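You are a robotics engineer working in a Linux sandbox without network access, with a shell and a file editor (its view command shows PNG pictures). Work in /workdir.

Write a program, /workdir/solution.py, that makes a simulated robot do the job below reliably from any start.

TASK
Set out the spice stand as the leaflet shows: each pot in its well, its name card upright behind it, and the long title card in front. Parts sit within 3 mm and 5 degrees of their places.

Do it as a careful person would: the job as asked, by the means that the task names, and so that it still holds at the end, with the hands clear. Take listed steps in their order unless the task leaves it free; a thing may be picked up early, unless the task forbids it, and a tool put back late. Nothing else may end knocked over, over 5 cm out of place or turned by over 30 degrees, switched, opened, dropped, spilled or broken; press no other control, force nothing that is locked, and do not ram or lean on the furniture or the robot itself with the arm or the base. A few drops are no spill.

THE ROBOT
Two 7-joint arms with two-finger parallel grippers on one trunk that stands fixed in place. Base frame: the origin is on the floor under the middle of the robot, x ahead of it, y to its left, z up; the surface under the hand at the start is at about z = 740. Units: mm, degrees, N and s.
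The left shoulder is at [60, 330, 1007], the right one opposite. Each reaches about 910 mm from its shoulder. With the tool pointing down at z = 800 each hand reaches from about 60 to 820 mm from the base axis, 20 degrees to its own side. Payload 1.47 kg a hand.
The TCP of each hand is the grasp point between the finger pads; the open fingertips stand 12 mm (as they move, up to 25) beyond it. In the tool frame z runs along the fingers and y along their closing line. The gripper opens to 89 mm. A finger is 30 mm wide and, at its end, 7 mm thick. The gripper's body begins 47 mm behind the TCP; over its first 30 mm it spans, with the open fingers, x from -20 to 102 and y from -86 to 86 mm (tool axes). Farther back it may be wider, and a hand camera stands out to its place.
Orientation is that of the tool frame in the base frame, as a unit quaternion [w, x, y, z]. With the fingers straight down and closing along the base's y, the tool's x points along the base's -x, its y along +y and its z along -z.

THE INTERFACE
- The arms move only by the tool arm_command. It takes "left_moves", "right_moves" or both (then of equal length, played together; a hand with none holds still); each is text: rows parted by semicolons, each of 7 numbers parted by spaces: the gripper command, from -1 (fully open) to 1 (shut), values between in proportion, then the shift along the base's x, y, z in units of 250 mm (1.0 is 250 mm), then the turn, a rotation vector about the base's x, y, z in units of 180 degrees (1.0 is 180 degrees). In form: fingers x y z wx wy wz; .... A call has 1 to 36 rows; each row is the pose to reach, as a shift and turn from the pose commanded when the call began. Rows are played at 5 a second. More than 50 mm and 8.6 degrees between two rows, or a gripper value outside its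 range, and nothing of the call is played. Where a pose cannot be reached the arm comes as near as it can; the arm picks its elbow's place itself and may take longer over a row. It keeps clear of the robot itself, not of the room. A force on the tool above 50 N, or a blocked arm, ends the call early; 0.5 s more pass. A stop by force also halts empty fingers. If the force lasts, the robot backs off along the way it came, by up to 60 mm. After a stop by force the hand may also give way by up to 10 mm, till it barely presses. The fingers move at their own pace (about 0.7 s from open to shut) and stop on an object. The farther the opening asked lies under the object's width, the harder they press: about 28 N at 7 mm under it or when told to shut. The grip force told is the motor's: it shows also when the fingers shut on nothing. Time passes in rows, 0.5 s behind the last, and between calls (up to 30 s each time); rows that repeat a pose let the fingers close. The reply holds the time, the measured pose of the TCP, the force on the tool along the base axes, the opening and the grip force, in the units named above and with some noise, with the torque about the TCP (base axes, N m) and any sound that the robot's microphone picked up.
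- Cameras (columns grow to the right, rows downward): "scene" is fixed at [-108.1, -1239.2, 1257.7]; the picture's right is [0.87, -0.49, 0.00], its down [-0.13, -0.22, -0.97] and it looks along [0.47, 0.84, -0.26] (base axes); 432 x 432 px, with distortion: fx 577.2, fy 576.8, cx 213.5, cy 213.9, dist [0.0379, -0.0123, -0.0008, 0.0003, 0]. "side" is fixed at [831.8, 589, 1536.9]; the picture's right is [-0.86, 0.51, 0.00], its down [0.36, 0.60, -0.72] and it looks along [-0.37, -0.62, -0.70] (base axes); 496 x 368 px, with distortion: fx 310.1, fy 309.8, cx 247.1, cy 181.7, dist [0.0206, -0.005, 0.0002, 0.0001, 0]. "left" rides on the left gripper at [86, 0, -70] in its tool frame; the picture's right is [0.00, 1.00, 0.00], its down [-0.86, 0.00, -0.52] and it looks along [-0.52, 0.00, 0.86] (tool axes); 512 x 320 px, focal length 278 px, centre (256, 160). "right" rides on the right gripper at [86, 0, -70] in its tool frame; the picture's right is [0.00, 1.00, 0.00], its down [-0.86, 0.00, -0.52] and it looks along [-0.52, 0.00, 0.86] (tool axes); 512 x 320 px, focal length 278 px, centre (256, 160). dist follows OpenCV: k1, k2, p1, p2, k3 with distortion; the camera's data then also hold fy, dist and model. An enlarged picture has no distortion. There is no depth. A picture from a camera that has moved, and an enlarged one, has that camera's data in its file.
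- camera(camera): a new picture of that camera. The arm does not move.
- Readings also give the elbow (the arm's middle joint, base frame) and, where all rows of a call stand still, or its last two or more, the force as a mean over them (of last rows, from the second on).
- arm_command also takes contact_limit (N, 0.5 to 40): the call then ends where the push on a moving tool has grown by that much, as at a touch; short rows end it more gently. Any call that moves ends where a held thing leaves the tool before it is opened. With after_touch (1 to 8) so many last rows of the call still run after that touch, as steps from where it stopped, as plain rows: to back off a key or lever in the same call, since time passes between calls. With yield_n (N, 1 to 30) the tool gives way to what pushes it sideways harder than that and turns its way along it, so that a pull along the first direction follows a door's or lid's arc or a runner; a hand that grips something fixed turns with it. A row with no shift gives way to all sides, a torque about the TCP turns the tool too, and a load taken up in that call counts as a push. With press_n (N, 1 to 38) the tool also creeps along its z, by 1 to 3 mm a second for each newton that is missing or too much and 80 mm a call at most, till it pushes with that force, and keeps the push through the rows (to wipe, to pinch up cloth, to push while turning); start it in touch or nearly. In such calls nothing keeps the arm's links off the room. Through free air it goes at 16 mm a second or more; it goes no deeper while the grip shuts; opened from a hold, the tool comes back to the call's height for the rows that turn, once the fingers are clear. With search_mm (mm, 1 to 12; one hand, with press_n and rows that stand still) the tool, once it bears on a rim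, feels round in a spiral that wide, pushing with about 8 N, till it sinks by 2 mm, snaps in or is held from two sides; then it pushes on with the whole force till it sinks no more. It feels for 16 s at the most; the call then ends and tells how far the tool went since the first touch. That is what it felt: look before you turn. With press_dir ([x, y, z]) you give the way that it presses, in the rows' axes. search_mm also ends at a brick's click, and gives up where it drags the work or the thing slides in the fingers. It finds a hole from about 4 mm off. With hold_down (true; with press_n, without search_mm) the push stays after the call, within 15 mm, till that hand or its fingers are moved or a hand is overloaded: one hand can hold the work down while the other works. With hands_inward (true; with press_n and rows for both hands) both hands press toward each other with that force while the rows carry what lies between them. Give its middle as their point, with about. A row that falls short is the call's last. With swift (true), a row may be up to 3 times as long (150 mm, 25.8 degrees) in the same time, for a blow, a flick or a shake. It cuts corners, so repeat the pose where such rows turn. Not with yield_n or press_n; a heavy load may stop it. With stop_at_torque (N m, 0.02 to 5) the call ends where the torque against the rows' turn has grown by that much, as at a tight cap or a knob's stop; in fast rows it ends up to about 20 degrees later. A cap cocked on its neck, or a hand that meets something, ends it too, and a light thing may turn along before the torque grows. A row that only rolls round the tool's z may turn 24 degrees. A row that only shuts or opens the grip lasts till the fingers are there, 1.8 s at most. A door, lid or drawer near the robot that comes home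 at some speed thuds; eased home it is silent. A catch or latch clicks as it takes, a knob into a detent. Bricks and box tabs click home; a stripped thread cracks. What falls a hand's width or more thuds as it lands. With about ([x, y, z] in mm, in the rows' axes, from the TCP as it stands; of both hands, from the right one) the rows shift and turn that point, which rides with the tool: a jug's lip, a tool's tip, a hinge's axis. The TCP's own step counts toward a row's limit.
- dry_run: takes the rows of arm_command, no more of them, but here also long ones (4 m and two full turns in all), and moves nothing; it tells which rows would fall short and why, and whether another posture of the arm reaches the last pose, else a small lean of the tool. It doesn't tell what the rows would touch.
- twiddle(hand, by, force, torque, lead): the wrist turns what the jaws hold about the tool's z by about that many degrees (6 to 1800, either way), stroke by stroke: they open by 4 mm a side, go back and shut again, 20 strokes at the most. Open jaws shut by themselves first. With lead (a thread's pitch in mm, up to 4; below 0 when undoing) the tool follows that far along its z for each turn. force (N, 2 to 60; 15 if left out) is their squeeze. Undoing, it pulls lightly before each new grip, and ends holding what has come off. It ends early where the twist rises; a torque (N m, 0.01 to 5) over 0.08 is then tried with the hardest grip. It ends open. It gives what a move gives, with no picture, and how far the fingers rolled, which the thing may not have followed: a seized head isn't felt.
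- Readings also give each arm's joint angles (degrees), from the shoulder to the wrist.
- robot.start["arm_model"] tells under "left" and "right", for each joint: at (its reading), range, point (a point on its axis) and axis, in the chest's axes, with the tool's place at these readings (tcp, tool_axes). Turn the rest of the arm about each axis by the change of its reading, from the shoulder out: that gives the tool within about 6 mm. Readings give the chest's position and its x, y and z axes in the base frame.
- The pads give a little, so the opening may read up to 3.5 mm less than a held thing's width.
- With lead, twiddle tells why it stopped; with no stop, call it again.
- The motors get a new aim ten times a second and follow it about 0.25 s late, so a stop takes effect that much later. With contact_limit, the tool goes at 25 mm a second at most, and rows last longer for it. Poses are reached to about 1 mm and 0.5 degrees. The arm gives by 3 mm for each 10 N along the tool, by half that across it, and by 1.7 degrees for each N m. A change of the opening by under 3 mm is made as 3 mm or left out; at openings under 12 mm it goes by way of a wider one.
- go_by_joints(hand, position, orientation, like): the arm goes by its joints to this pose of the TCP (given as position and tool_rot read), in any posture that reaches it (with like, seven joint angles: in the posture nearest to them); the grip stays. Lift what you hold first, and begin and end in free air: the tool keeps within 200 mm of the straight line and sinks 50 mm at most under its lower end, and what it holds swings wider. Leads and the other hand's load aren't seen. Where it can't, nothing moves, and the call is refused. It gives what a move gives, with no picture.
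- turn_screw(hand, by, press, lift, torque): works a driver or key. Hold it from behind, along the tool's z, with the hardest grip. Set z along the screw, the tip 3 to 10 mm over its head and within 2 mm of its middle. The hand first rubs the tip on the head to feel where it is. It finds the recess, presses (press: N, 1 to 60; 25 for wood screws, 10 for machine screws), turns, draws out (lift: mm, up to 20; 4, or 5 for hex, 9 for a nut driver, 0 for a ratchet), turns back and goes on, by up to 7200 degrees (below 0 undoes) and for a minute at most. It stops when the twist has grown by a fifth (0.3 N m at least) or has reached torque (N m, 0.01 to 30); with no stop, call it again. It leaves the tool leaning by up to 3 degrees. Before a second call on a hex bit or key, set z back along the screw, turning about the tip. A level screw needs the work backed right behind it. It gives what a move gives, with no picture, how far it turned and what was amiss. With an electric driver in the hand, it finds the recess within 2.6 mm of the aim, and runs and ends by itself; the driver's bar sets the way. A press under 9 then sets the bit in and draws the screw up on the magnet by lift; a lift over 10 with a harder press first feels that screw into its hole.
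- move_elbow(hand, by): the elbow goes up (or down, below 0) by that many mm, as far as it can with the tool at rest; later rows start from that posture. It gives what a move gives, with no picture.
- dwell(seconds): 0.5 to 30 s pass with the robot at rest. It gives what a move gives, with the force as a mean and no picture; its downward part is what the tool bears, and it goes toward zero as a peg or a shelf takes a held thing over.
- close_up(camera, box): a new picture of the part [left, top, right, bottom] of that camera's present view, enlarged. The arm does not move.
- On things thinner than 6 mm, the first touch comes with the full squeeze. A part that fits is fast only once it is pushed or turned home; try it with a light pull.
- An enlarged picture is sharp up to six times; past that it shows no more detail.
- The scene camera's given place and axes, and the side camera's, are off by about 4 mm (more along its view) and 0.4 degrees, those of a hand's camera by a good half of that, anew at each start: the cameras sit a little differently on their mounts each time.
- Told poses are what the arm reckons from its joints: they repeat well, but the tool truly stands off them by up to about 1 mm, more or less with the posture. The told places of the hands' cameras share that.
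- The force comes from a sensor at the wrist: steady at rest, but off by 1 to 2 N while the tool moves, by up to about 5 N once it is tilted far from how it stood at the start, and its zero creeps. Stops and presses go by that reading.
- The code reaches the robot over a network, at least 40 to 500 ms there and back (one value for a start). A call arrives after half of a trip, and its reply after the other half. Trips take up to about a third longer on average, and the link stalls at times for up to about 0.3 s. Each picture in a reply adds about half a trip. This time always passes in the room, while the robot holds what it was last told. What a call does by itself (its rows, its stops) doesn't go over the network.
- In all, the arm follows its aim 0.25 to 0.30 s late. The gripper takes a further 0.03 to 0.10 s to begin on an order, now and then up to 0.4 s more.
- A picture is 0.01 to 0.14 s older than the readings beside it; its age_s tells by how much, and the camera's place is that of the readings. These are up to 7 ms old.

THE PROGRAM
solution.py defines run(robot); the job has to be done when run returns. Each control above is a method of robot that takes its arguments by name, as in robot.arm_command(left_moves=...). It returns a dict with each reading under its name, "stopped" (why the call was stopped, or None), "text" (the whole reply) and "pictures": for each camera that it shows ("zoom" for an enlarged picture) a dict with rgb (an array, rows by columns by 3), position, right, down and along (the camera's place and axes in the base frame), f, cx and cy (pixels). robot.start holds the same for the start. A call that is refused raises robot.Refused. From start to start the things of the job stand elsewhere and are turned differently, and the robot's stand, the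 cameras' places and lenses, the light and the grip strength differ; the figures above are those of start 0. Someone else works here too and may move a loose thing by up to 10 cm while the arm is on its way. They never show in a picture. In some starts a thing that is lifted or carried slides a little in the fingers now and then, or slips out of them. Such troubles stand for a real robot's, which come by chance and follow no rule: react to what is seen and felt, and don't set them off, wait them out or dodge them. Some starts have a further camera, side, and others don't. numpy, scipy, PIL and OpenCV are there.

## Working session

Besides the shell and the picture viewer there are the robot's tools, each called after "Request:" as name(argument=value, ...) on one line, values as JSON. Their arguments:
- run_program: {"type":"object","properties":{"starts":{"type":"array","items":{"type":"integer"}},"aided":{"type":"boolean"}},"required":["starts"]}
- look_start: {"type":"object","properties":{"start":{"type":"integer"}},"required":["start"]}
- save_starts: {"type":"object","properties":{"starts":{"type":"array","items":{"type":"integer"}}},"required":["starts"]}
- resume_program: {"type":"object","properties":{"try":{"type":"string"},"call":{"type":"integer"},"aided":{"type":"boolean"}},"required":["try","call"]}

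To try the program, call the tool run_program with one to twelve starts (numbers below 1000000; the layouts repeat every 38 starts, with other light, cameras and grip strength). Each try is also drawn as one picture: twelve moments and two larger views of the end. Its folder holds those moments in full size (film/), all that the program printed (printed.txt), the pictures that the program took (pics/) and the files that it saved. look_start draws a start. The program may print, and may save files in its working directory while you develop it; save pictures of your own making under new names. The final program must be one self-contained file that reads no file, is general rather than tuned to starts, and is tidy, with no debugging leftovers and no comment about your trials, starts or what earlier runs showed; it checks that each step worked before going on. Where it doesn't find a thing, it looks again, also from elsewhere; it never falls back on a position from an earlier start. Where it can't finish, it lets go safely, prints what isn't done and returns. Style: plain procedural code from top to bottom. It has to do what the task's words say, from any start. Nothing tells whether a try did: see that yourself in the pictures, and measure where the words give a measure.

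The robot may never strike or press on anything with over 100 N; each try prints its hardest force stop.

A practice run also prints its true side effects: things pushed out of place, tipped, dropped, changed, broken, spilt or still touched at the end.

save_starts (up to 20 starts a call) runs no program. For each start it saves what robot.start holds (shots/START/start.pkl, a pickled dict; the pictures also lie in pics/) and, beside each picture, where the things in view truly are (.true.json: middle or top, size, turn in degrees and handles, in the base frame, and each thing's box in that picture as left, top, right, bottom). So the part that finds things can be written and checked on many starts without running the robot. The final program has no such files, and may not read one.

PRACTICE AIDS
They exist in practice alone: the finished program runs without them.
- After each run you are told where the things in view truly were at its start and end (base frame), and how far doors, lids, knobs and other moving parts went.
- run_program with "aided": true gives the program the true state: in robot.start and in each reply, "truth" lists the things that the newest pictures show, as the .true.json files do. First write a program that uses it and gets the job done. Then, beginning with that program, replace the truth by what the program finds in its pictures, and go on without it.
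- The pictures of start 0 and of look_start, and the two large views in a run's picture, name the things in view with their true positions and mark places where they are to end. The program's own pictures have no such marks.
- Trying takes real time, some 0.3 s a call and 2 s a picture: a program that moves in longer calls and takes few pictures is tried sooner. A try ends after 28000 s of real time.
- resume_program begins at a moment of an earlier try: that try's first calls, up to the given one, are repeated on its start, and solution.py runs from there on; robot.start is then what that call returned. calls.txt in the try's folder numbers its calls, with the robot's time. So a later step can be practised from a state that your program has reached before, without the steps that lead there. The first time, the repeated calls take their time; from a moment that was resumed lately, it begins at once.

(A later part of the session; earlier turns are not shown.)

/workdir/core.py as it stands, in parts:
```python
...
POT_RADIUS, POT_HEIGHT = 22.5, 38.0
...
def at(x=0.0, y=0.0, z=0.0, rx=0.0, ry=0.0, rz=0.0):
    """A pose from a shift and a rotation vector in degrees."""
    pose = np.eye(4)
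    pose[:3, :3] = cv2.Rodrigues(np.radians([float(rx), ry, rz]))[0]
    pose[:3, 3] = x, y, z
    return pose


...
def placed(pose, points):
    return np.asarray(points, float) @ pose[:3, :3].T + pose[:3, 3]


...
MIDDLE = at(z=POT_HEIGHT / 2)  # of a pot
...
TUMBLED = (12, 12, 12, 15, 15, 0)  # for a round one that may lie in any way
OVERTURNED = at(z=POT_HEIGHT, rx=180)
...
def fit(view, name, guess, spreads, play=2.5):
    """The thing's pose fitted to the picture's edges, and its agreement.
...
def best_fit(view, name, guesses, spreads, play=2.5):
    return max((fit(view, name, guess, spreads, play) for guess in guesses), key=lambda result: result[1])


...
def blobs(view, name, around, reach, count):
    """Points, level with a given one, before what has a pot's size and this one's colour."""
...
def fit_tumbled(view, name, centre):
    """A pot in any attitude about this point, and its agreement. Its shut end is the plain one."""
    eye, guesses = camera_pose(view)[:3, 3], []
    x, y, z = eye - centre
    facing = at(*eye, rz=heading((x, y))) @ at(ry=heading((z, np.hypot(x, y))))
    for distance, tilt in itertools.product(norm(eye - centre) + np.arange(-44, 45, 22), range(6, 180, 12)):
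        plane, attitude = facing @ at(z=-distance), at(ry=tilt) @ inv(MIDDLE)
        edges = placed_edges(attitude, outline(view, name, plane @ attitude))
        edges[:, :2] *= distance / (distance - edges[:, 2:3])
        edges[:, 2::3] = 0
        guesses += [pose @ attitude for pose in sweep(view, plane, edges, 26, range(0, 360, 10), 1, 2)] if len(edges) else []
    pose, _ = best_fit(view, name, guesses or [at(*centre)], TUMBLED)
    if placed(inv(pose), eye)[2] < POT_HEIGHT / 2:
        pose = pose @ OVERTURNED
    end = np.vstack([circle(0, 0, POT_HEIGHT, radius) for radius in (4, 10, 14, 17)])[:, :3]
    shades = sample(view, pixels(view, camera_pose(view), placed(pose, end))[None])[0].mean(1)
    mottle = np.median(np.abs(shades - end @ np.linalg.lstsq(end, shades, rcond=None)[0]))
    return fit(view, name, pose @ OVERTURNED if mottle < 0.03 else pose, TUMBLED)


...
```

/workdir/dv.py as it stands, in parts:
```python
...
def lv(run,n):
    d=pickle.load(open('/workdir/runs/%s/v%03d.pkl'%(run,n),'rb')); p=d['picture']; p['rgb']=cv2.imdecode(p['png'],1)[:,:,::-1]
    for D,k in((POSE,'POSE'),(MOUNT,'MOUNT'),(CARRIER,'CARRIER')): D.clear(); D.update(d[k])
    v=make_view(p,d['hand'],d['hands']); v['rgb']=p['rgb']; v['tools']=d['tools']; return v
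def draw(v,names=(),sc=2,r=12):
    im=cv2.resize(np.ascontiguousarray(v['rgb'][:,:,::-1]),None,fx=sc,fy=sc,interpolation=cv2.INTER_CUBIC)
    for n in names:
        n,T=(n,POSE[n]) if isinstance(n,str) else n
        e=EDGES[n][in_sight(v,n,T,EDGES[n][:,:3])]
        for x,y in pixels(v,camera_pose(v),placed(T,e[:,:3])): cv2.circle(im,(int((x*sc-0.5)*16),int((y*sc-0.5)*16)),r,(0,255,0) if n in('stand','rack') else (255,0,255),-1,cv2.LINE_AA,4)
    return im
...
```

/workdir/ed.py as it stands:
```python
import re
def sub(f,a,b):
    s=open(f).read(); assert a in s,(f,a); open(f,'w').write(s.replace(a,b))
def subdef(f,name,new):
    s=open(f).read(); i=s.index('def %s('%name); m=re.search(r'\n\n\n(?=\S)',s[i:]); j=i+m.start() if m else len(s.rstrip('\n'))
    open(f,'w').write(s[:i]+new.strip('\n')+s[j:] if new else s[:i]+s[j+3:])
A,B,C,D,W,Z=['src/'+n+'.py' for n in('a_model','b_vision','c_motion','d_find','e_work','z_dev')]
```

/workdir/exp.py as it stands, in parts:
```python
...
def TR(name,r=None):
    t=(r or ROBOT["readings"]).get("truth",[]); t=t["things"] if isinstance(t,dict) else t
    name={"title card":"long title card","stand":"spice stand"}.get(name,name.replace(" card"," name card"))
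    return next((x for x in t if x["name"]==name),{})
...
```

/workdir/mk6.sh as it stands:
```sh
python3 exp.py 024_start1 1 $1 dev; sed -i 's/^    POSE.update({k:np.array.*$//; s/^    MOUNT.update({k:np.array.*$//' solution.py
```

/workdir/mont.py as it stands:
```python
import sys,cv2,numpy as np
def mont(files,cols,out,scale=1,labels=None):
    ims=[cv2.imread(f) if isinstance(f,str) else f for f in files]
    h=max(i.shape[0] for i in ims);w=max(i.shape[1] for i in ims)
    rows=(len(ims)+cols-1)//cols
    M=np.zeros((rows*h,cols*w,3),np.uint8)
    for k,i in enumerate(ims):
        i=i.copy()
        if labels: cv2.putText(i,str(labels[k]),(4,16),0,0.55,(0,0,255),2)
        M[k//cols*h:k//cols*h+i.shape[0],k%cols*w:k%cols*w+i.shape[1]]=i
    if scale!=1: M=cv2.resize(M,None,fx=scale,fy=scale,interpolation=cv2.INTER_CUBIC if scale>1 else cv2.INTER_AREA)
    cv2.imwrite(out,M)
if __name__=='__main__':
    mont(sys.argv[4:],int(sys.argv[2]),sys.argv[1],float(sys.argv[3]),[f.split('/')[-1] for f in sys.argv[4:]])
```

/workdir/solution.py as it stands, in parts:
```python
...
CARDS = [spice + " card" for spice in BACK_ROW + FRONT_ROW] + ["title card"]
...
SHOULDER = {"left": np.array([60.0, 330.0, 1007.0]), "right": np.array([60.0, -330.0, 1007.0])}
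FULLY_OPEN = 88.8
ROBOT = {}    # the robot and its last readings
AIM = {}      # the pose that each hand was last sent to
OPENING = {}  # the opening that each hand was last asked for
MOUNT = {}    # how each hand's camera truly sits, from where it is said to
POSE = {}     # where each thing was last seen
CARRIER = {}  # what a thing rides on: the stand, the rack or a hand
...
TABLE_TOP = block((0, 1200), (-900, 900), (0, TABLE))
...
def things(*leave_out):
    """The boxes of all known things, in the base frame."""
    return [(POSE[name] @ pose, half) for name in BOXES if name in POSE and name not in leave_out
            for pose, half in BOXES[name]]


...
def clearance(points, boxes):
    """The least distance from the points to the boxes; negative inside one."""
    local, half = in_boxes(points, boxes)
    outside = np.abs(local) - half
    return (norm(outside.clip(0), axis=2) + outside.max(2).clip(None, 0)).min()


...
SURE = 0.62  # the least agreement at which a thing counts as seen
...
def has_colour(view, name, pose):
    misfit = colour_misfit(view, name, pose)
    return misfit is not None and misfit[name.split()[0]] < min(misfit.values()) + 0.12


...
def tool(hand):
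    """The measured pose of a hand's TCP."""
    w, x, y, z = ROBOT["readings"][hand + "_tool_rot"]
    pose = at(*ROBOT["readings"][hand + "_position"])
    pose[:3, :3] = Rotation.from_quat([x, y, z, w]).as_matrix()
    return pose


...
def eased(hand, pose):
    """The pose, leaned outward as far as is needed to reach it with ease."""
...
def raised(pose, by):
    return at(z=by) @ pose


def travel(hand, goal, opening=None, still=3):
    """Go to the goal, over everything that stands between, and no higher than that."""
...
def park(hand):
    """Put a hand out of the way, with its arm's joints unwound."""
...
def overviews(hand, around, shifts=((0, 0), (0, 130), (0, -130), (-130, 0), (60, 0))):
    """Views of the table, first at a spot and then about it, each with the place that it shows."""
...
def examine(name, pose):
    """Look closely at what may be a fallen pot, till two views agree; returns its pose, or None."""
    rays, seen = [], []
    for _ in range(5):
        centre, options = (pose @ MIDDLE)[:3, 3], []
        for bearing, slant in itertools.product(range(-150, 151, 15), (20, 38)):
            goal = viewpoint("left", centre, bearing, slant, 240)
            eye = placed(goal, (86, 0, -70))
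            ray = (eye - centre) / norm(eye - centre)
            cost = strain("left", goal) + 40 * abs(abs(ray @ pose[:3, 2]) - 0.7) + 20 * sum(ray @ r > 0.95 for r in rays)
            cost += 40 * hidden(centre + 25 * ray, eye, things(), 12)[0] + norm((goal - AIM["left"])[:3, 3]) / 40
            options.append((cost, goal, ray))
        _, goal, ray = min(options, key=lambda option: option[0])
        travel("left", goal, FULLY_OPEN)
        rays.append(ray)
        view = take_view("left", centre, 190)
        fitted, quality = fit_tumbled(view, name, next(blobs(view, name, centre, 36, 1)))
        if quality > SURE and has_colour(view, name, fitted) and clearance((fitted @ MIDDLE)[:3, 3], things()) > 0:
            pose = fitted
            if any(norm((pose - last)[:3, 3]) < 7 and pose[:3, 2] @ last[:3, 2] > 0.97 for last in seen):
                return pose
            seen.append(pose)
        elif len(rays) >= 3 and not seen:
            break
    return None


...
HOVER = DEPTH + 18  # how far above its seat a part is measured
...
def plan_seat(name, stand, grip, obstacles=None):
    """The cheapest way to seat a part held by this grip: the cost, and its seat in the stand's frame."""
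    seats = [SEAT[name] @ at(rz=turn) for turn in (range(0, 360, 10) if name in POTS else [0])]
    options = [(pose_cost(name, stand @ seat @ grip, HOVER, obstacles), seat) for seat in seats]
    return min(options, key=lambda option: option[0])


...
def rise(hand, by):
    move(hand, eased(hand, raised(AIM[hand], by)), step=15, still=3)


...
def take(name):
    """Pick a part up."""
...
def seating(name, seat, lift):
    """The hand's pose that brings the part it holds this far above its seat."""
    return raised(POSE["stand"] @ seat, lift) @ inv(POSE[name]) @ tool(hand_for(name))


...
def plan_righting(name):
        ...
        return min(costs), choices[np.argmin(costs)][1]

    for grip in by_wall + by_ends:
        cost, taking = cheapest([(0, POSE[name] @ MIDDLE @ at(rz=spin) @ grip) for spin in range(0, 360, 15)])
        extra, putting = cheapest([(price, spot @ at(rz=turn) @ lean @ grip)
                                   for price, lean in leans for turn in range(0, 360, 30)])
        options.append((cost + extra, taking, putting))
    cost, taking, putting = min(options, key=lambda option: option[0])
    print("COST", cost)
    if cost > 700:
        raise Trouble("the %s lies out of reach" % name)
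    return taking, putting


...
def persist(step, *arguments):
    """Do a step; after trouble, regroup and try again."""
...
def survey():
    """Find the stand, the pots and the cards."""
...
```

Request:
resume_program(try="025_start1", call=77, aided=true)

```text
start 1: the program ran to its end; ended at 639 s after 177 calls; force stops 0; side effects: none; picture: runs/033_start1/film.png
truly, at the start (base frame, mm): spice stand middle [682.0, 75.0, 768.0], turned -91.0 degrees; paprika pot middle [698.0, 262.0, 771.0], turned -89.0 degrees; paprika name card middle [770.0, -283.0, 785.0], turned -86.0 degrees; turmeric pot middle [616.0, 342.0, 771.0], turned -89.0 degrees; turmeric name card middle [761.0, -140.0, 785.0], turned -86.0 degrees; oregano pot middle [781.0, 257.0, 771.0], turned -99.0 degrees; oregano name card middle [681.0, -145.0, 785.0], turned -86.0 degrees; salt pot middle [696.0, 344.0, 771.0], turned -89.0 degrees; salt name card middle [690.0, -289.0, 785.0], turned -86.0 degrees; pepper pot middle [618.0, 261.0, 771.0], turned -89.0 degrees; pepper name card middle [766.0, -212.0, 785.0], turned -86.0 degrees; sumac pot middle [776.0, 345.0, 771.0], turned -89.0 degrees; sumac name card middle [686.0, -217.0, 785.0], turned -86.0 degrees; long title card middle [606.0, -222.0, 771.0], turned -86.0 degrees; blue lead middle [606.0, -610.0, 743.0]; red lead middle [606.0, -460.0, 743.0]
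truly, at the end (base frame, mm): spice stand middle [682.0, 75.0, 768.0], turned -91.0 degrees; paprika pot middle [521.0, 75.0, 759.0], turned -79.0 degrees; paprika name card middle [770.0, -283.0, 785.0], turned -86.0 degrees; turmeric pot middle [623.0, 283.0, 771.0], turned -90.0 degrees; turmeric name card middle [761.0, -140.0, 785.0], turned -86.0 degrees; oregano pot middle [524.0, 167.0, 759.0], turned 20.0 degrees; salt pot middle [609.0, 438.0, 759.0], turned 26.0 degrees; salt name card middle [690.0, -289.0, 785.0], turned -86.0 degrees; pepper pot middle [520.0, 436.0, 759.0], turned -129.0 degrees; pepper name card middle [766.0, -212.0, 785.0], turned -86.0 degrees; sumac pot middle [577.0, 514.0, 759.0], turned -126.0 degrees; grey pot board middle [697.0, 303.0, 746.0], turned -89.0 degrees; red lead middle [606.0, -460.0, 743.0]; blue lead middle [606.0, -610.0, 743.0]; red plug middle [715.0, -498.0, 747.0], turned -90.0 degrees; red plug middle [715.0, -423.0, 747.0], turned -90.0 degrees
COST 20.675455960176883
DONE sumac pot [578. 516. 740.] TRUE [577.0, 514.0, 759.0] 0
COST 4.917413588792078
DONE paprika pot [523.  75. 740.] TRUE [521.0, 75.0, 759.0] 0
COST 14.700784477717905
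DONE salt pot [611. 439. 740.] TRUE [609.0, 438.0, 759.0] 0
COST 12.484179917104418
DONE oregano pot [526. 168. 740.] TRUE [524.0, 167.0, 759.0] 0
DONE turmeric pot [625. 282. 752.] TRUE [623.0, 283.0, 771.0] 0
COST 0.7495400730386237
DONE pepper pot [521. 437. 740.] TRUE [520.0, 436.0, 759.0] 0
```

Request:
resume_program(try="025_start6", call=69, aided=true)

```text
start 6: the program ran to its end; ended at 1478 s after 457 calls; force stops 0; side effects: none; picture: runs/034_start6/film.png
truly, at the start (base frame, mm): spice stand middle [652.0, 60.0, 768.0], turned -84.0 degrees; paprika pot middle [676.0, 275.0, 771.0], turned -151.0 degrees; paprika name card middle [772.0, -286.0, 785.0], turned -90.0 degrees; turmeric pot middle [604.0, 344.0, 771.0], turned -84.0 degrees; turmeric name card middle [772.0, -142.0, 785.0], turned -90.0 degrees; oregano pot middle [782.0, 278.0, 771.0], turned -164.0 degrees; oregano name card middle [692.0, -142.0, 785.0], turned -90.0 degrees; salt pot middle [683.0, 352.0, 771.0], turned -84.0 degrees; salt name card middle [692.0, -286.0, 785.0], turned -90.0 degrees; pepper pot middle [612.0, 262.0, 771.0], turned -84.0 degrees; pepper name card middle [772.0, -214.0, 785.0], turned -90.0 degrees; sumac pot middle [751.0, 352.0, 771.0], turned 161.0 degrees; sumac name card middle [692.0, -214.0, 785.0], turned -90.0 degrees; long title card middle [612.0, -214.0, 771.0], turned -90.0 degrees; blue lead middle [606.0, -610.0, 743.0]; yellow lead middle [606.0, -760.0, 743.0]
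truly, at the end (base frame, mm): spice stand middle [652.0, 54.0, 768.0], turned -83.0 degrees; paprika pot middle [512.0, 213.0, 759.0], turned 153.0 degrees; paprika name card middle [772.0, -286.0, 785.0], turned -90.0 degrees; turmeric pot middle [437.0, 13.0, 763.0], turned 133.0 degrees; turmeric name card middle [772.0, -142.0, 785.0], turned -90.0 degrees; oregano pot middle [581.0, 481.0, 759.0], turned 152.0 degrees; oregano name card middle [692.0, -142.0, 785.0], turned -90.0 degrees; salt pot middle [508.0, 70.0, 759.0], turned 113.0 degrees; salt name card middle [692.0, -286.0, 785.0], turned -90.0 degrees; pepper pot middle [668.0, 466.0, 759.0], turned 112.0 degrees; pepper name card middle [772.0, -214.0, 785.0], turned -90.0 degrees; sumac pot middle [745.0, 302.0, 771.0], turned 151.0 degrees; sumac name card middle [692.0, -214.0, 785.0], turned -90.0 degrees; long title card middle [612.0, -214.0, 771.0], turned -90.0 degrees; red lead middle [606.0, -460.0, 743.0]; grey pot board middle [688.0, 311.0, 746.0], turned -84.0 degrees
COST 1.3401839338324906
DONE oregano pot [581. 480. 740.] TRUE [581.0, 481.0, 759.0] 0
COST 14.567548920249216
FAIL turmeric pot the turmeric pot slipped out of the fingers
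COST 109.69562437713611
COST 20.27678177535591
DONE salt pot [508.  69. 740.] TRUE [508.0, 70.0, 759.0] 0
FAIL sumac pot the sumac pot was not found
COST 15.62440551896206
DONE pepper pot [668. 465. 740.] TRUE [668.0, 466.0, 759.0] 0
COST 84.17333683634415
COST 23.085069751241033
DONE paprika pot [512. 213. 740.] TRUE [512.0, 213.0, 759.0] 0
```

```bash
cd /workdir && grep -B13 "FAIL turm" runs/034_start6/log.txt | cut -c1-150;  grep "TUMBLED.*sumac" runs/034_start6/log.txt | cut -c1-100 | awk '{printf "%s %s %s%s%s t%s q%s %s | ", $3,$4,$6,$7,$8,$10,$12,$13} END {print ""}' | cut -c1-2500
```

```text
 308.2 TUMBLED v18 turmeric pot [598. 154. 751.] tilt 75 q 0.78 True TRUE [600.0, 125.0, 784.0] 64
 312.5   mv l [601. 126. 938.] e [ 0.2  0.5 -0.2] 0.1 sl 113 roll 65 w 88.5 F [ 0.  0. -1.] j [ 2 24 23]  
 312.5 TUMBLED v19 turmeric pot [599. 124. 784.] tilt 63 q 0.85 True TRUE [600.0, 125.0, 784.0] 64
COST 14.567548920249216
 312.5 RIGHTING take [601. 123. 799.] [-0.13  0.04 -0.99] put [499.  66. 775.] [-0.61 -0.35 -0.71]
 319.3   mv l [607. 122. 849.] e [-0.4  0.3 -0.1] 0.3 sl 97 roll 123 w 60.3 F [ 0. -0. -0.] j [12 35 12]  
 320.5   mv l [605. 122. 833.] e [0.  0.  0.4] 0.3 sl 101 roll 123 w 60.3 F [ 0. -0.  0.] j [12 36 12]  
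 323.3   mv l [601. 124. 799.] e [-0.5 -0.   0.1] 0.3 sl 110 roll 123 w 60.3 F [ 0. -0. -0.] j [12 38 11]  
 323.3   lower short -0.0
 325.1   mv l [601. 124. 799.] e [0. 0. 0.] 0.0 sl 110 roll 123 w 44.7 F [-0.  0. -0.] j [12 38 11]  
 326.6   mv l [601. 123. 814.] e [-0.   0.  -0.3] 0.2 sl 108 roll 123 w 44.7 F [-0. -0. -1.] j [12 37 12]  
 327.7   mv l [601. 123. 825.] e [0.3 0.3 0.8] 0.3 sl 107 roll 123 w 44.7 F [ 0.  0. -1.] j [12 36 12]  
 331.5   mv l [500.  66. 826.] e [-0.  -0.2 -0.5] 0.2 sl 97 roll 56 w 45.3 F [1. 0. 0.] j [-10  48  37]  
FAIL turmeric pot the turmeric pot slipped out of the fingers
v39 sumac [763.312.744.] t2 q0.91 True | v39 sumac [772.315.730.] t5 q0.00 False | v39 sumac [883.84.792.] t67 q0.33 False | v40 sumac [741.324.750.] t3 q0.63 True | v41 sumac [741.289.759.] t5 q0.74 True | v42 sumac [758.326.748.] t2 q0.65 True | v43 sumac [745.303.770.] t0 q0.88 True | v44 sumac [762.285.746.] t3 q0.67 True | v45 sumac [762.304.743.] t2 q0.87 True | v45 sumac [768.299.738.] t23 q0.80 True | v45 sumac [916.170.741.] t66 q0.38 False | v46 sumac [754.311.744.] t0 q0.72 True | v47 sumac [754.293.744.] t0 q0.74 True | v48 sumac [741.315.743.] t0 q0.70 True | v49 sumac [761.322.743.] t5 q0.45 True | v50 sumac [740.316.743.] t0 q0.68 True | v51 sumac [744.328.751.] t2 q0.61 True | v52 sumac [752.308.761.] t1 q0.92 True | v52 sumac [774.325.734.] t2 q0.85 True | v52 sumac [924.-35.775.] t107 q0.38 False | v53 sumac [750.325.747.] t3 q0.65 True | v54 sumac [761.319.748.] t3 q0.64 True | v55 sumac [746.277.747.] t3 q0.64 True | v56 sumac [748.323.752.] t3 q0.64 True | v57 sumac [745.302.771.] t0 q0.87 True | v58 sumac [762.285.746.] t3 q0.65 True | v59 sumac [766.314.747.] t3 q0.66 True | v60 sumac [754.314.739.] t0 q0.72 True | v61 sumac [749.302.768.] t2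 q0.82 True | v61 sumac [616.181.760.] t40 q0.51 False | v61 sumac [521.199.834.] t49 q0.53 False | v62 sumac [745.302.771.] t0 q0.90 True | v63 sumac [746.278.746.] t3 q0.64 True | v64 sumac [766.314.747.] t3 q0.63 True | v65 sumac [757.324.746.] t3 q0.65 True | v66 sumac [744.308.766.] t0 q0.79 True | v67 sumac [524.274.827.] t83 q0.31 False | v67 sumac [565.350.774.] t43 q0.45 False | v67 sumac [654.257.757.] t140 q0.00 False | v68 sumac [624.-275. ttilt qq 0.00 | v68 sumac [612.-167. ttilt qq 0.89 | v68 sumac [629.190.753.] t145 q0.62 False | v69 sumac [756.306.758.] t2 q0.93 True | v69 sumac [781.316.731.] t0 q0.88 False | v69 sumac [896.58.781.] t103 q0.40 False | v70 sumac [746.326.748.] t3 q0.62 True | v71 sumac [761.319.748.] t3 q0.64 True | v72 sumac [745.277.748.] t3 q0.63 True | v73 sumac [741.311.768.] t27 q0.70 True | v73 sumac [771.385.751.] t85 q0.52 False | v73 sumac [671.832.809.] t58 q0.00 False | v74 sumac [745.302.770.] t0 q0.88 True | v75 sumac [748.279.747.] t3 q0.65 True | v76 sumac [766.290.746.] t3 q0.65 True | v77 sumac [765.315.747.] t3 q0.65 True | v78 sumac [757.324.746.] t3 q0.67 True | v79 sumac [755.313.760.] t0 q0.93 True | v79 sumac [668.-201. ttilt qq 0.31 | v79 sumac [682.-217. ttilt qq 0.55 | v80 sumac [746.326.748.] t3 q0.62 True | v81 sumac [761.318.748.] t
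```

```bash
cd /workdir && python3 - <<'E'
from ed import *
sub(B,'''    return fit(view, name, pose @ OVERTURNED if mottle < 0.03 else pose, TUMBLED)
''','''    ray, pose = placed(pose, (0, 0, POT_HEIGHT)) - eye, pose @ OVERTURNED if mottle < 0.03 else pose
    return best_fit(view, name, [at(*share * ray) @ pose for share in (0, -0.06, -0.12, 0.06, 0.12)], TUMBLED)
''')
E
cat > t14.py <<'E'
from dv import *
c=np.array([745,303,771.]); rng=np.random.default_rng(0); ims=[]
for n in (40,41,42,44,46,47,48,49,50,51,53,54):
    v=lv('034_start6',n); b=next(blobs(v,'sumac pot',c+(10,10,-25),36,1)); P,q=fit_tumbled(v,'sumac pot',b)
    print(n,b.round(),((P@MIDDLE)[:3,3]-c).round(1),'t%d q%.2f'%(np.degrees(np.arccos(P[2,2])),q)); ims.append(draw(v,[('sumac pot',P)],0.75,10))
mont(ims,4,'v/a.png',1)
E
python3 t14.py
```

```text
40 [743. 301. 746.] [-0.6  0.4 -1. ] t2 q0.72
41 [739. 301. 746.] [-0.5 -1.2 -0.2] t0 q0.85
42 [743. 305. 746.] [-0.1  0.1 -0.7] t0 q0.88
44 [743. 305. 746.] [-0.  -0.9 -0.5] t0 q0.91
46 [743. 301. 746.] [-0.2 -0.5 -0.5] t0 q0.87
47 [747. 309. 746.] [-0.3 -0.8 -0.1] t0 q0.88
48 [747. 301. 746.] [-1.4  2.7 -6.3] t0 q0.85
49 [747. 309. 746.] [-0.1  0.1 -0.3] t0 q0.85
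50 [743. 301. 746.] [-0.7  0.8 -2.8] t2 q0.81
51 [747. 305. 746.] [-0.4  0.3 -0.5] t0 q0.86
53 [747. 305. 746.] [-0.  -0.1 -0.7] t0 q0.86
54 [747. 305. 746.] [ 0.2 -0.1 -0.4] t0 q0.87
```

View /workdir/v/a.png

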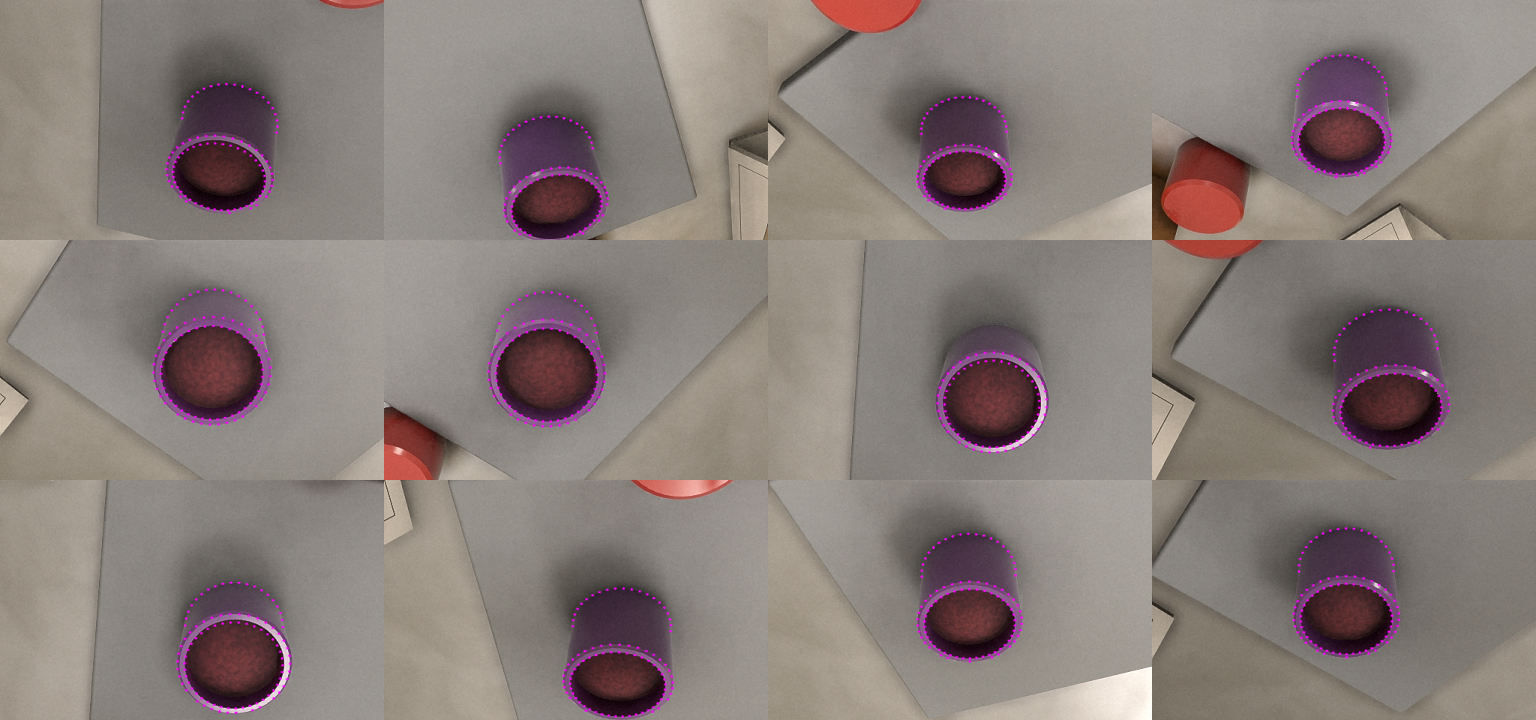

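```bash
cd /workdir && python3 - <<'E'
from ed import *
sub(D,'''        if quality > SURE and has_colour(view, name, fitted) and clearance((fitted @ MIDDLE)[:3, 3], things()) > 0:
''','''        room = clearance((fitted @ MIDDLE)[:3, 3], things() + [(raised(TABLE_TOP[0], 14), TABLE_TOP[1])])
        if quality > SURE and room > 0 and has_colour(view, name, fitted):
''')
sub(W,'    print("COST", cost)\n','')
E
cat > x8.py <<'E'

import random
def run(robot):
    ROBOT.update(robot=robot, readings=robot.start)
    for hand in SHOULDER:
        AIM[hand], OPENING[hand], MOUNT[hand] = tool(hand), FULLY_OPEN, at()
    survey(); persist(draw_stand_near); park("left")
    rnd=random.Random()
    for name in CARDS:
        try:
            take(name)
        except Trouble as t:
            print(name,"take",t); continue
        _, seat = plan_seat(name, POSE["stand"], inv(POSE[name]) @ tool("right"), things(name))
        real=robot.arm_command; st={"n":0}
        class P:
            Refused=robot.Refused
            def __getattr__(s,k): return getattr(robot,k)
            def arm_command(s,**k):
                st["n"]+=1
                rows=k["right_moves"].split(";")
                if st["n"]==2:
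                    i=rnd.randrange(0,max(1,len(rows)-2)); st["i"]=(i,len(rows))
                    rows=[r if j<i else "0.7 "+r.split(" ",1)[1] for j,r in enumerate(rows)]
                    st["p"]=(POSE[name][:3,3]+250*np.array(rows[i].split()[1:4],float)).round()
                return real(right_moves=";".join(rows))
        ROBOT["robot"]=P()
        try: travel("right", eased("right", seating(name, seat, HOVER)))
        except Trouble as t: pass
        ROBOT["robot"]=robot; OPENING["right"]=14
        CARRIER.pop(name,None); POSE.pop(name,None)
        rise("right",60)
        r=robot.dwell(seconds=2); t=TR(name,r) or TR(name,robot.camera(camera="right")) or TR(name,robot.camera(camera="scene"))
        print(name,st.get("i"),st.get("p"),"->",t.get("centre"),"tilt",t.get("tilt"),"in stand",placed(inv(POSE["stand"]),t["centre"]).round() if t else "")
    for v,_ in overviews("right",POSE["stand"][:2,3]+(0,-120)): break
E
python3 exp.py 024_start1 1 x8.py; sed -i 's/^    POSE.update({k:np.array.*$//; s/^    MOUNT.update({k:np.array.*$//' solution.py
```

```text
(no output)
```

Request:
run_program(starts=[1,31,6], aided=true)

```text
start 1: the program ran to its end; ended at 277 s after 113 calls; force stops 0; side effects: none; picture: runs/035_start1/film.png
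truly, at the start (base frame, mm): spice stand middle [682.0, 75.0, 768.0], turned -91.0 degrees; paprika pot middle [698.0, 262.0, 771.0], turned -89.0 degrees; paprika name card middle [770.0, -283.0, 785.0], turned -86.0 degrees; turmeric pot middle [616.0, 342.0, 771.0], turned -89.0 degrees; turmeric name card middle [761.0, -140.0, 785.0], turned -86.0 degrees; oregano pot middle [781.0, 257.0, 771.0], turned -99.0 degrees; oregano name card middle [681.0, -145.0, 785.0], turned -86.0 degrees; salt pot middle [696.0, 344.0, 771.0], turned -89.0 degrees; salt name card middle [690.0, -289.0, 785.0], turned -86.0 degrees; pepper pot middle [618.0, 261.0, 771.0], turned -89.0 degrees; pepper name card middle [766.0, -212.0, 785.0], turned -86.0 degrees; sumac pot middle [776.0, 345.0, 771.0], turned -89.0 degrees; sumac name card middle [686.0, -217.0, 785.0], turned -86.0 degrees; long title card middle [606.0, -222.0, 771.0], turned -86.0 degrees; blue lead middle [606.0, -610.0, 743.0]; red lead middle [606.0, -460.0, 743.0]
truly, at the end (base frame, mm): spice stand middle [569.0, 83.0, 768.0], turned -84.0 degrees; paprika pot middle [698.0, 262.0, 771.0], turned -89.0 degrees; paprika name card middle [690.0, -140.0, 782.0], turned -86.0 degrees; turmeric pot middle [616.0, 342.0, 771.0], turned -89.0 degrees; turmeric name card middle [720.0, -121.0, 768.0], turned -86.0 degrees; oregano pot middle [781.0, 257.0, 771.0], turned -99.0 degrees; oregano name card middle [677.0, -145.0, 785.0], turned -86.0 degrees; salt pot middle [696.0, 344.0, 771.0], turned -89.0 degrees; salt name card middle [652.0, 73.0, 820.0], turned -84.0 degrees; pepper pot middle [618.0, 261.0, 771.0], turned -89.0 degrees; pepper name card middle [737.0, -23.0, 741.0], turned 8.0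 degrees; sumac pot middle [776.0, 345.0, 771.0], turned -89.0 degrees; sumac name card middle [645.0, -199.0, 765.0], turned -85.0 degrees; long title card middle [517.0, -66.0, 762.0], turned -92.0 degrees; grey pot board middle [697.0, 303.0, 746.0], turned -89.0 degrees; grey card board middle [686.0, -217.0, 752.0], turned -86.0 degrees
trying again: the stand is not where it was
salt card (16, 19) [647. 118. 830.] -> [652.0, 73.0, 820.0] tilt 63 in stand [20. 81. 80.]
pepper card (5, 13) [715. -71. 827.] -> [737.0, -23.0, 741.0] tilt 90 in stand [125. 154.   1.]
sumac card (1, 10) [ 680. -169.  830.] -> [645.0, -199.0, 765.0] tilt 90 in stand [289.  43.  25.]
paprika card (6, 20) [ 698. -129.  827.] -> [690.0, -140.0, 782.0] tilt 26 in stand [236.  94.  42.]
turmeric card (1, 12) [ 729. -102.  806.] -> [720.0, -121.0, 768.0] tilt 63 in stand [220. 126.  28.]
oregano card take the cards were not all found in their rack
title card (7, 13) [530. -40. 783.] -> [517.0, -66.0, 762.0] tilt 88 in stand [143. -69.  22.]

start 31: the program ran to its end; ended at 263 s after 109 calls; force stops 0; side effects: none; picture: runs/035_start31/film.png
truly, at the start (base frame, mm): spice stand middle [685.0, -76.0, 768.0], turned -92.0 degrees; paprika pot middle [682.0, 118.0, 771.0], turned -89.0 degrees; paprika name card middle [737.0, -428.0, 785.0], turned -101.0 degrees; turmeric pot middle [600.0, 198.0, 771.0], turned -89.0 degrees; turmeric name card middle [765.0, -287.0, 785.0], turned -101.0 degrees; oregano pot middle [762.0, 120.0, 771.0], turned -89.0 degrees; oregano name card middle [687.0, -272.0, 785.0], turned -101.0 degrees; salt pot middle [680.0, 200.0, 771.0], turned -89.0 degrees; salt name card middle [658.0, -413.0, 785.0], turned -101.0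 degrees; pepper pot middle [602.0, 116.0, 771.0], turned -89.0 degrees; pepper name card middle [751.0, -358.0, 785.0], turned -101.0 degrees; sumac pot middle [751.0, 190.0, 771.0], turned 47.0 degrees; sumac name card middle [673.0, -342.0, 785.0], turned -101.0 degrees; long title card middle [594.0, -326.0, 771.0], turned -101.0 degrees; grey pot board middle [681.0, 159.0, 746.0], turned -89.0 degrees
truly, at the end (base frame, mm): spice stand middle [582.0, -69.0, 768.0], turned -91.0 degrees; paprika pot middle [682.0, 118.0, 771.0], turned -89.0 degrees; paprika name card middle [683.0, -310.0, 784.0], turned -101.0 degrees; turmeric pot middle [600.0, 198.0, 771.0], turned -89.0 degrees; turmeric name card middle [731.0, -282.0, 760.0], turned -96.0 degrees; oregano pot middle [762.0, 120.0, 771.0], turned -89.0 degrees; oregano name card middle [682.0, -271.0, 785.0], turned -101.0 degrees; salt pot middle [680.0, 200.0, 771.0], turned -89.0 degrees; salt name card middle [653.0, -256.0, 760.0], turned -101.0 degrees; pepper pot middle [602.0, 116.0, 771.0], turned -89.0 degrees; pepper name card middle [733.0, -182.0, 741.0], turned -95.0 degrees; sumac pot middle [751.0, 190.0, 771.0], turned 47.0 degrees; sumac name card middle [636.0, -288.0, 766.0], turned -100.0 degrees; long title card middle [461.0, -133.0, 741.0], turned -91.0 degrees; grey card board middle [672.0, -342.0, 752.0], turned -101.0 degrees; grey pot board middle [681.0, 159.0, 746.0], turned -89.0 degrees
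salt card (6, 17) [ 660. -241.  826.] -> [654.0, -256.0, 760.0] tilt 78 in stand [186.  76.  20.]
pepper card (8, 16) [ 689. -158.  803.] -> [733.0, -182.0, 741.0] tilt 90 in stand [111. 153.   1.]
sumac card (1, 8) [ 668. -292.  827.] -> [636.0, -288.0, 766.0] tilt 92 in stand [219.  58.  26.]
paprika card (5, 19) [ 685. -291.  830.] -> [684.0, -310.0, 784.0] tilt 17 in stand [240. 107.  44.]
turmeric card (0, 12) [ 748. -268.  807.] -> [732.0, -282.0, 760.0] tilt 101 in stand [211. 154.  20.]
oregano card take the cards were not all found in their rack
title card (9, 12) [ 511. -110.  779.] -> [461.0, -133.0, 741.0] tilt 90 in stand [  67. -119.    1.]

start 6: the program ran to its end; ended at 241 s after 103 calls; force stops 0; side effects: none; picture: runs/035_start6/film.png
truly, at the start (base frame, mm): spice stand middle [652.0, 60.0, 768.0], turned -84.0 degrees; paprika pot middle [676.0, 275.0, 771.0], turned -151.0 degrees; paprika name card middle [772.0, -286.0, 785.0], turned -90.0 degrees; turmeric pot middle [604.0, 344.0, 771.0], turned -84.0 degrees; turmeric name card middle [772.0, -142.0, 785.0], turned -90.0 degrees; oregano pot middle [782.0, 278.0, 771.0], turned -164.0 degrees; oregano name card middle [692.0, -142.0, 785.0], turned -90.0 degrees; salt pot middle [683.0, 352.0, 771.0], turned -84.0 degrees; salt name card middle [692.0, -286.0, 785.0], turned -90.0 degrees; pepper pot middle [612.0, 262.0, 771.0], turned -84.0 degrees; pepper name card middle [772.0, -214.0, 785.0], turned -90.0 degrees; sumac pot middle [751.0, 352.0, 771.0], turned 161.0 degrees; sumac name card middle [692.0, -214.0, 785.0], turned -90.0 degrees; long title card middle [612.0, -214.0, 771.0], turned -90.0 degrees; blue lead middle [606.0, -610.0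, 743.0]; yellow lead middle [606.0, -760.0, 743.0]
truly, at the end (base frame, mm): spice stand middle [594.0, 53.0, 768.0], turned -84.0 degrees; paprika pot middle [676.0, 275.0, 771.0], turned -151.0 degrees; paprika name card middle [719.0, -271.0, 760.0], turned 0.0 degrees; turmeric pot middle [604.0, 344.0, 771.0], turned -84.0 degrees; turmeric name card middle [575.0, -22.0, 778.0], turned -52.0 degrees; oregano pot middle [782.0, 278.0, 771.0], turned -164.0 degrees; oregano name card middle [645.0, -81.0, 781.0], turned -84.0 degrees; salt pot middle [683.0, 352.0, 771.0], turned -84.0 degrees; salt name card middle [689.0, -286.0, 785.0], turned -90.0 degrees; pepper pot middle [612.0, 262.0, 771.0], turned -84.0 degrees; pepper name card middle [730.0, -187.0, 760.0], turned -89.0 degrees; sumac pot middle [751.0, 352.0, 771.0], turned 161.0 degrees; sumac name card middle [692.0, -213.0, 785.0], turned -90.0 degrees; long title card middle [578.0, -192.0, 753.0], turned -90.0 degrees; grey pot board middle [688.0, 311.0, 746.0], turned -84.0 degrees; grey card board middle [692.0, -214.0, 752.0], turned -90.0 degrees
salt card None None -> [690.0, -285.0, 785.0] tilt 3 in stand [345.  63.  45.]
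pepper card (1, 12) [ 756. -168.  823.] -> [726.0, -187.0, 760.0] tilt 78 in stand [251. 109.  20.]
sumac card (0, 9) [ 691. -192.  827.] -> [692.0, -213.0, 785.0] tilt 0 in stand [274.  72.  45.]
paprika card (3, 19) [ 733. -199.  829.] -> [719.0, -271.0, 760.0] tilt 90 in stand [334.  94.  20.]
turmeric card (8, 11) [625.  17. 806.] -> [575.0, -22.0, 778.0] tilt 108 in stand [ 72. -26.  38.]
oregano card (3, 7) [638. -73. 807.] -> [645.0, -81.0, 781.0] tilt 10 in stand [138.  38.  41.]
title card (0, 12) [ 604. -192.  779.] -> [578.0, -192.0, 753.0] tilt 90 in stand [242. -39.  13.]
```

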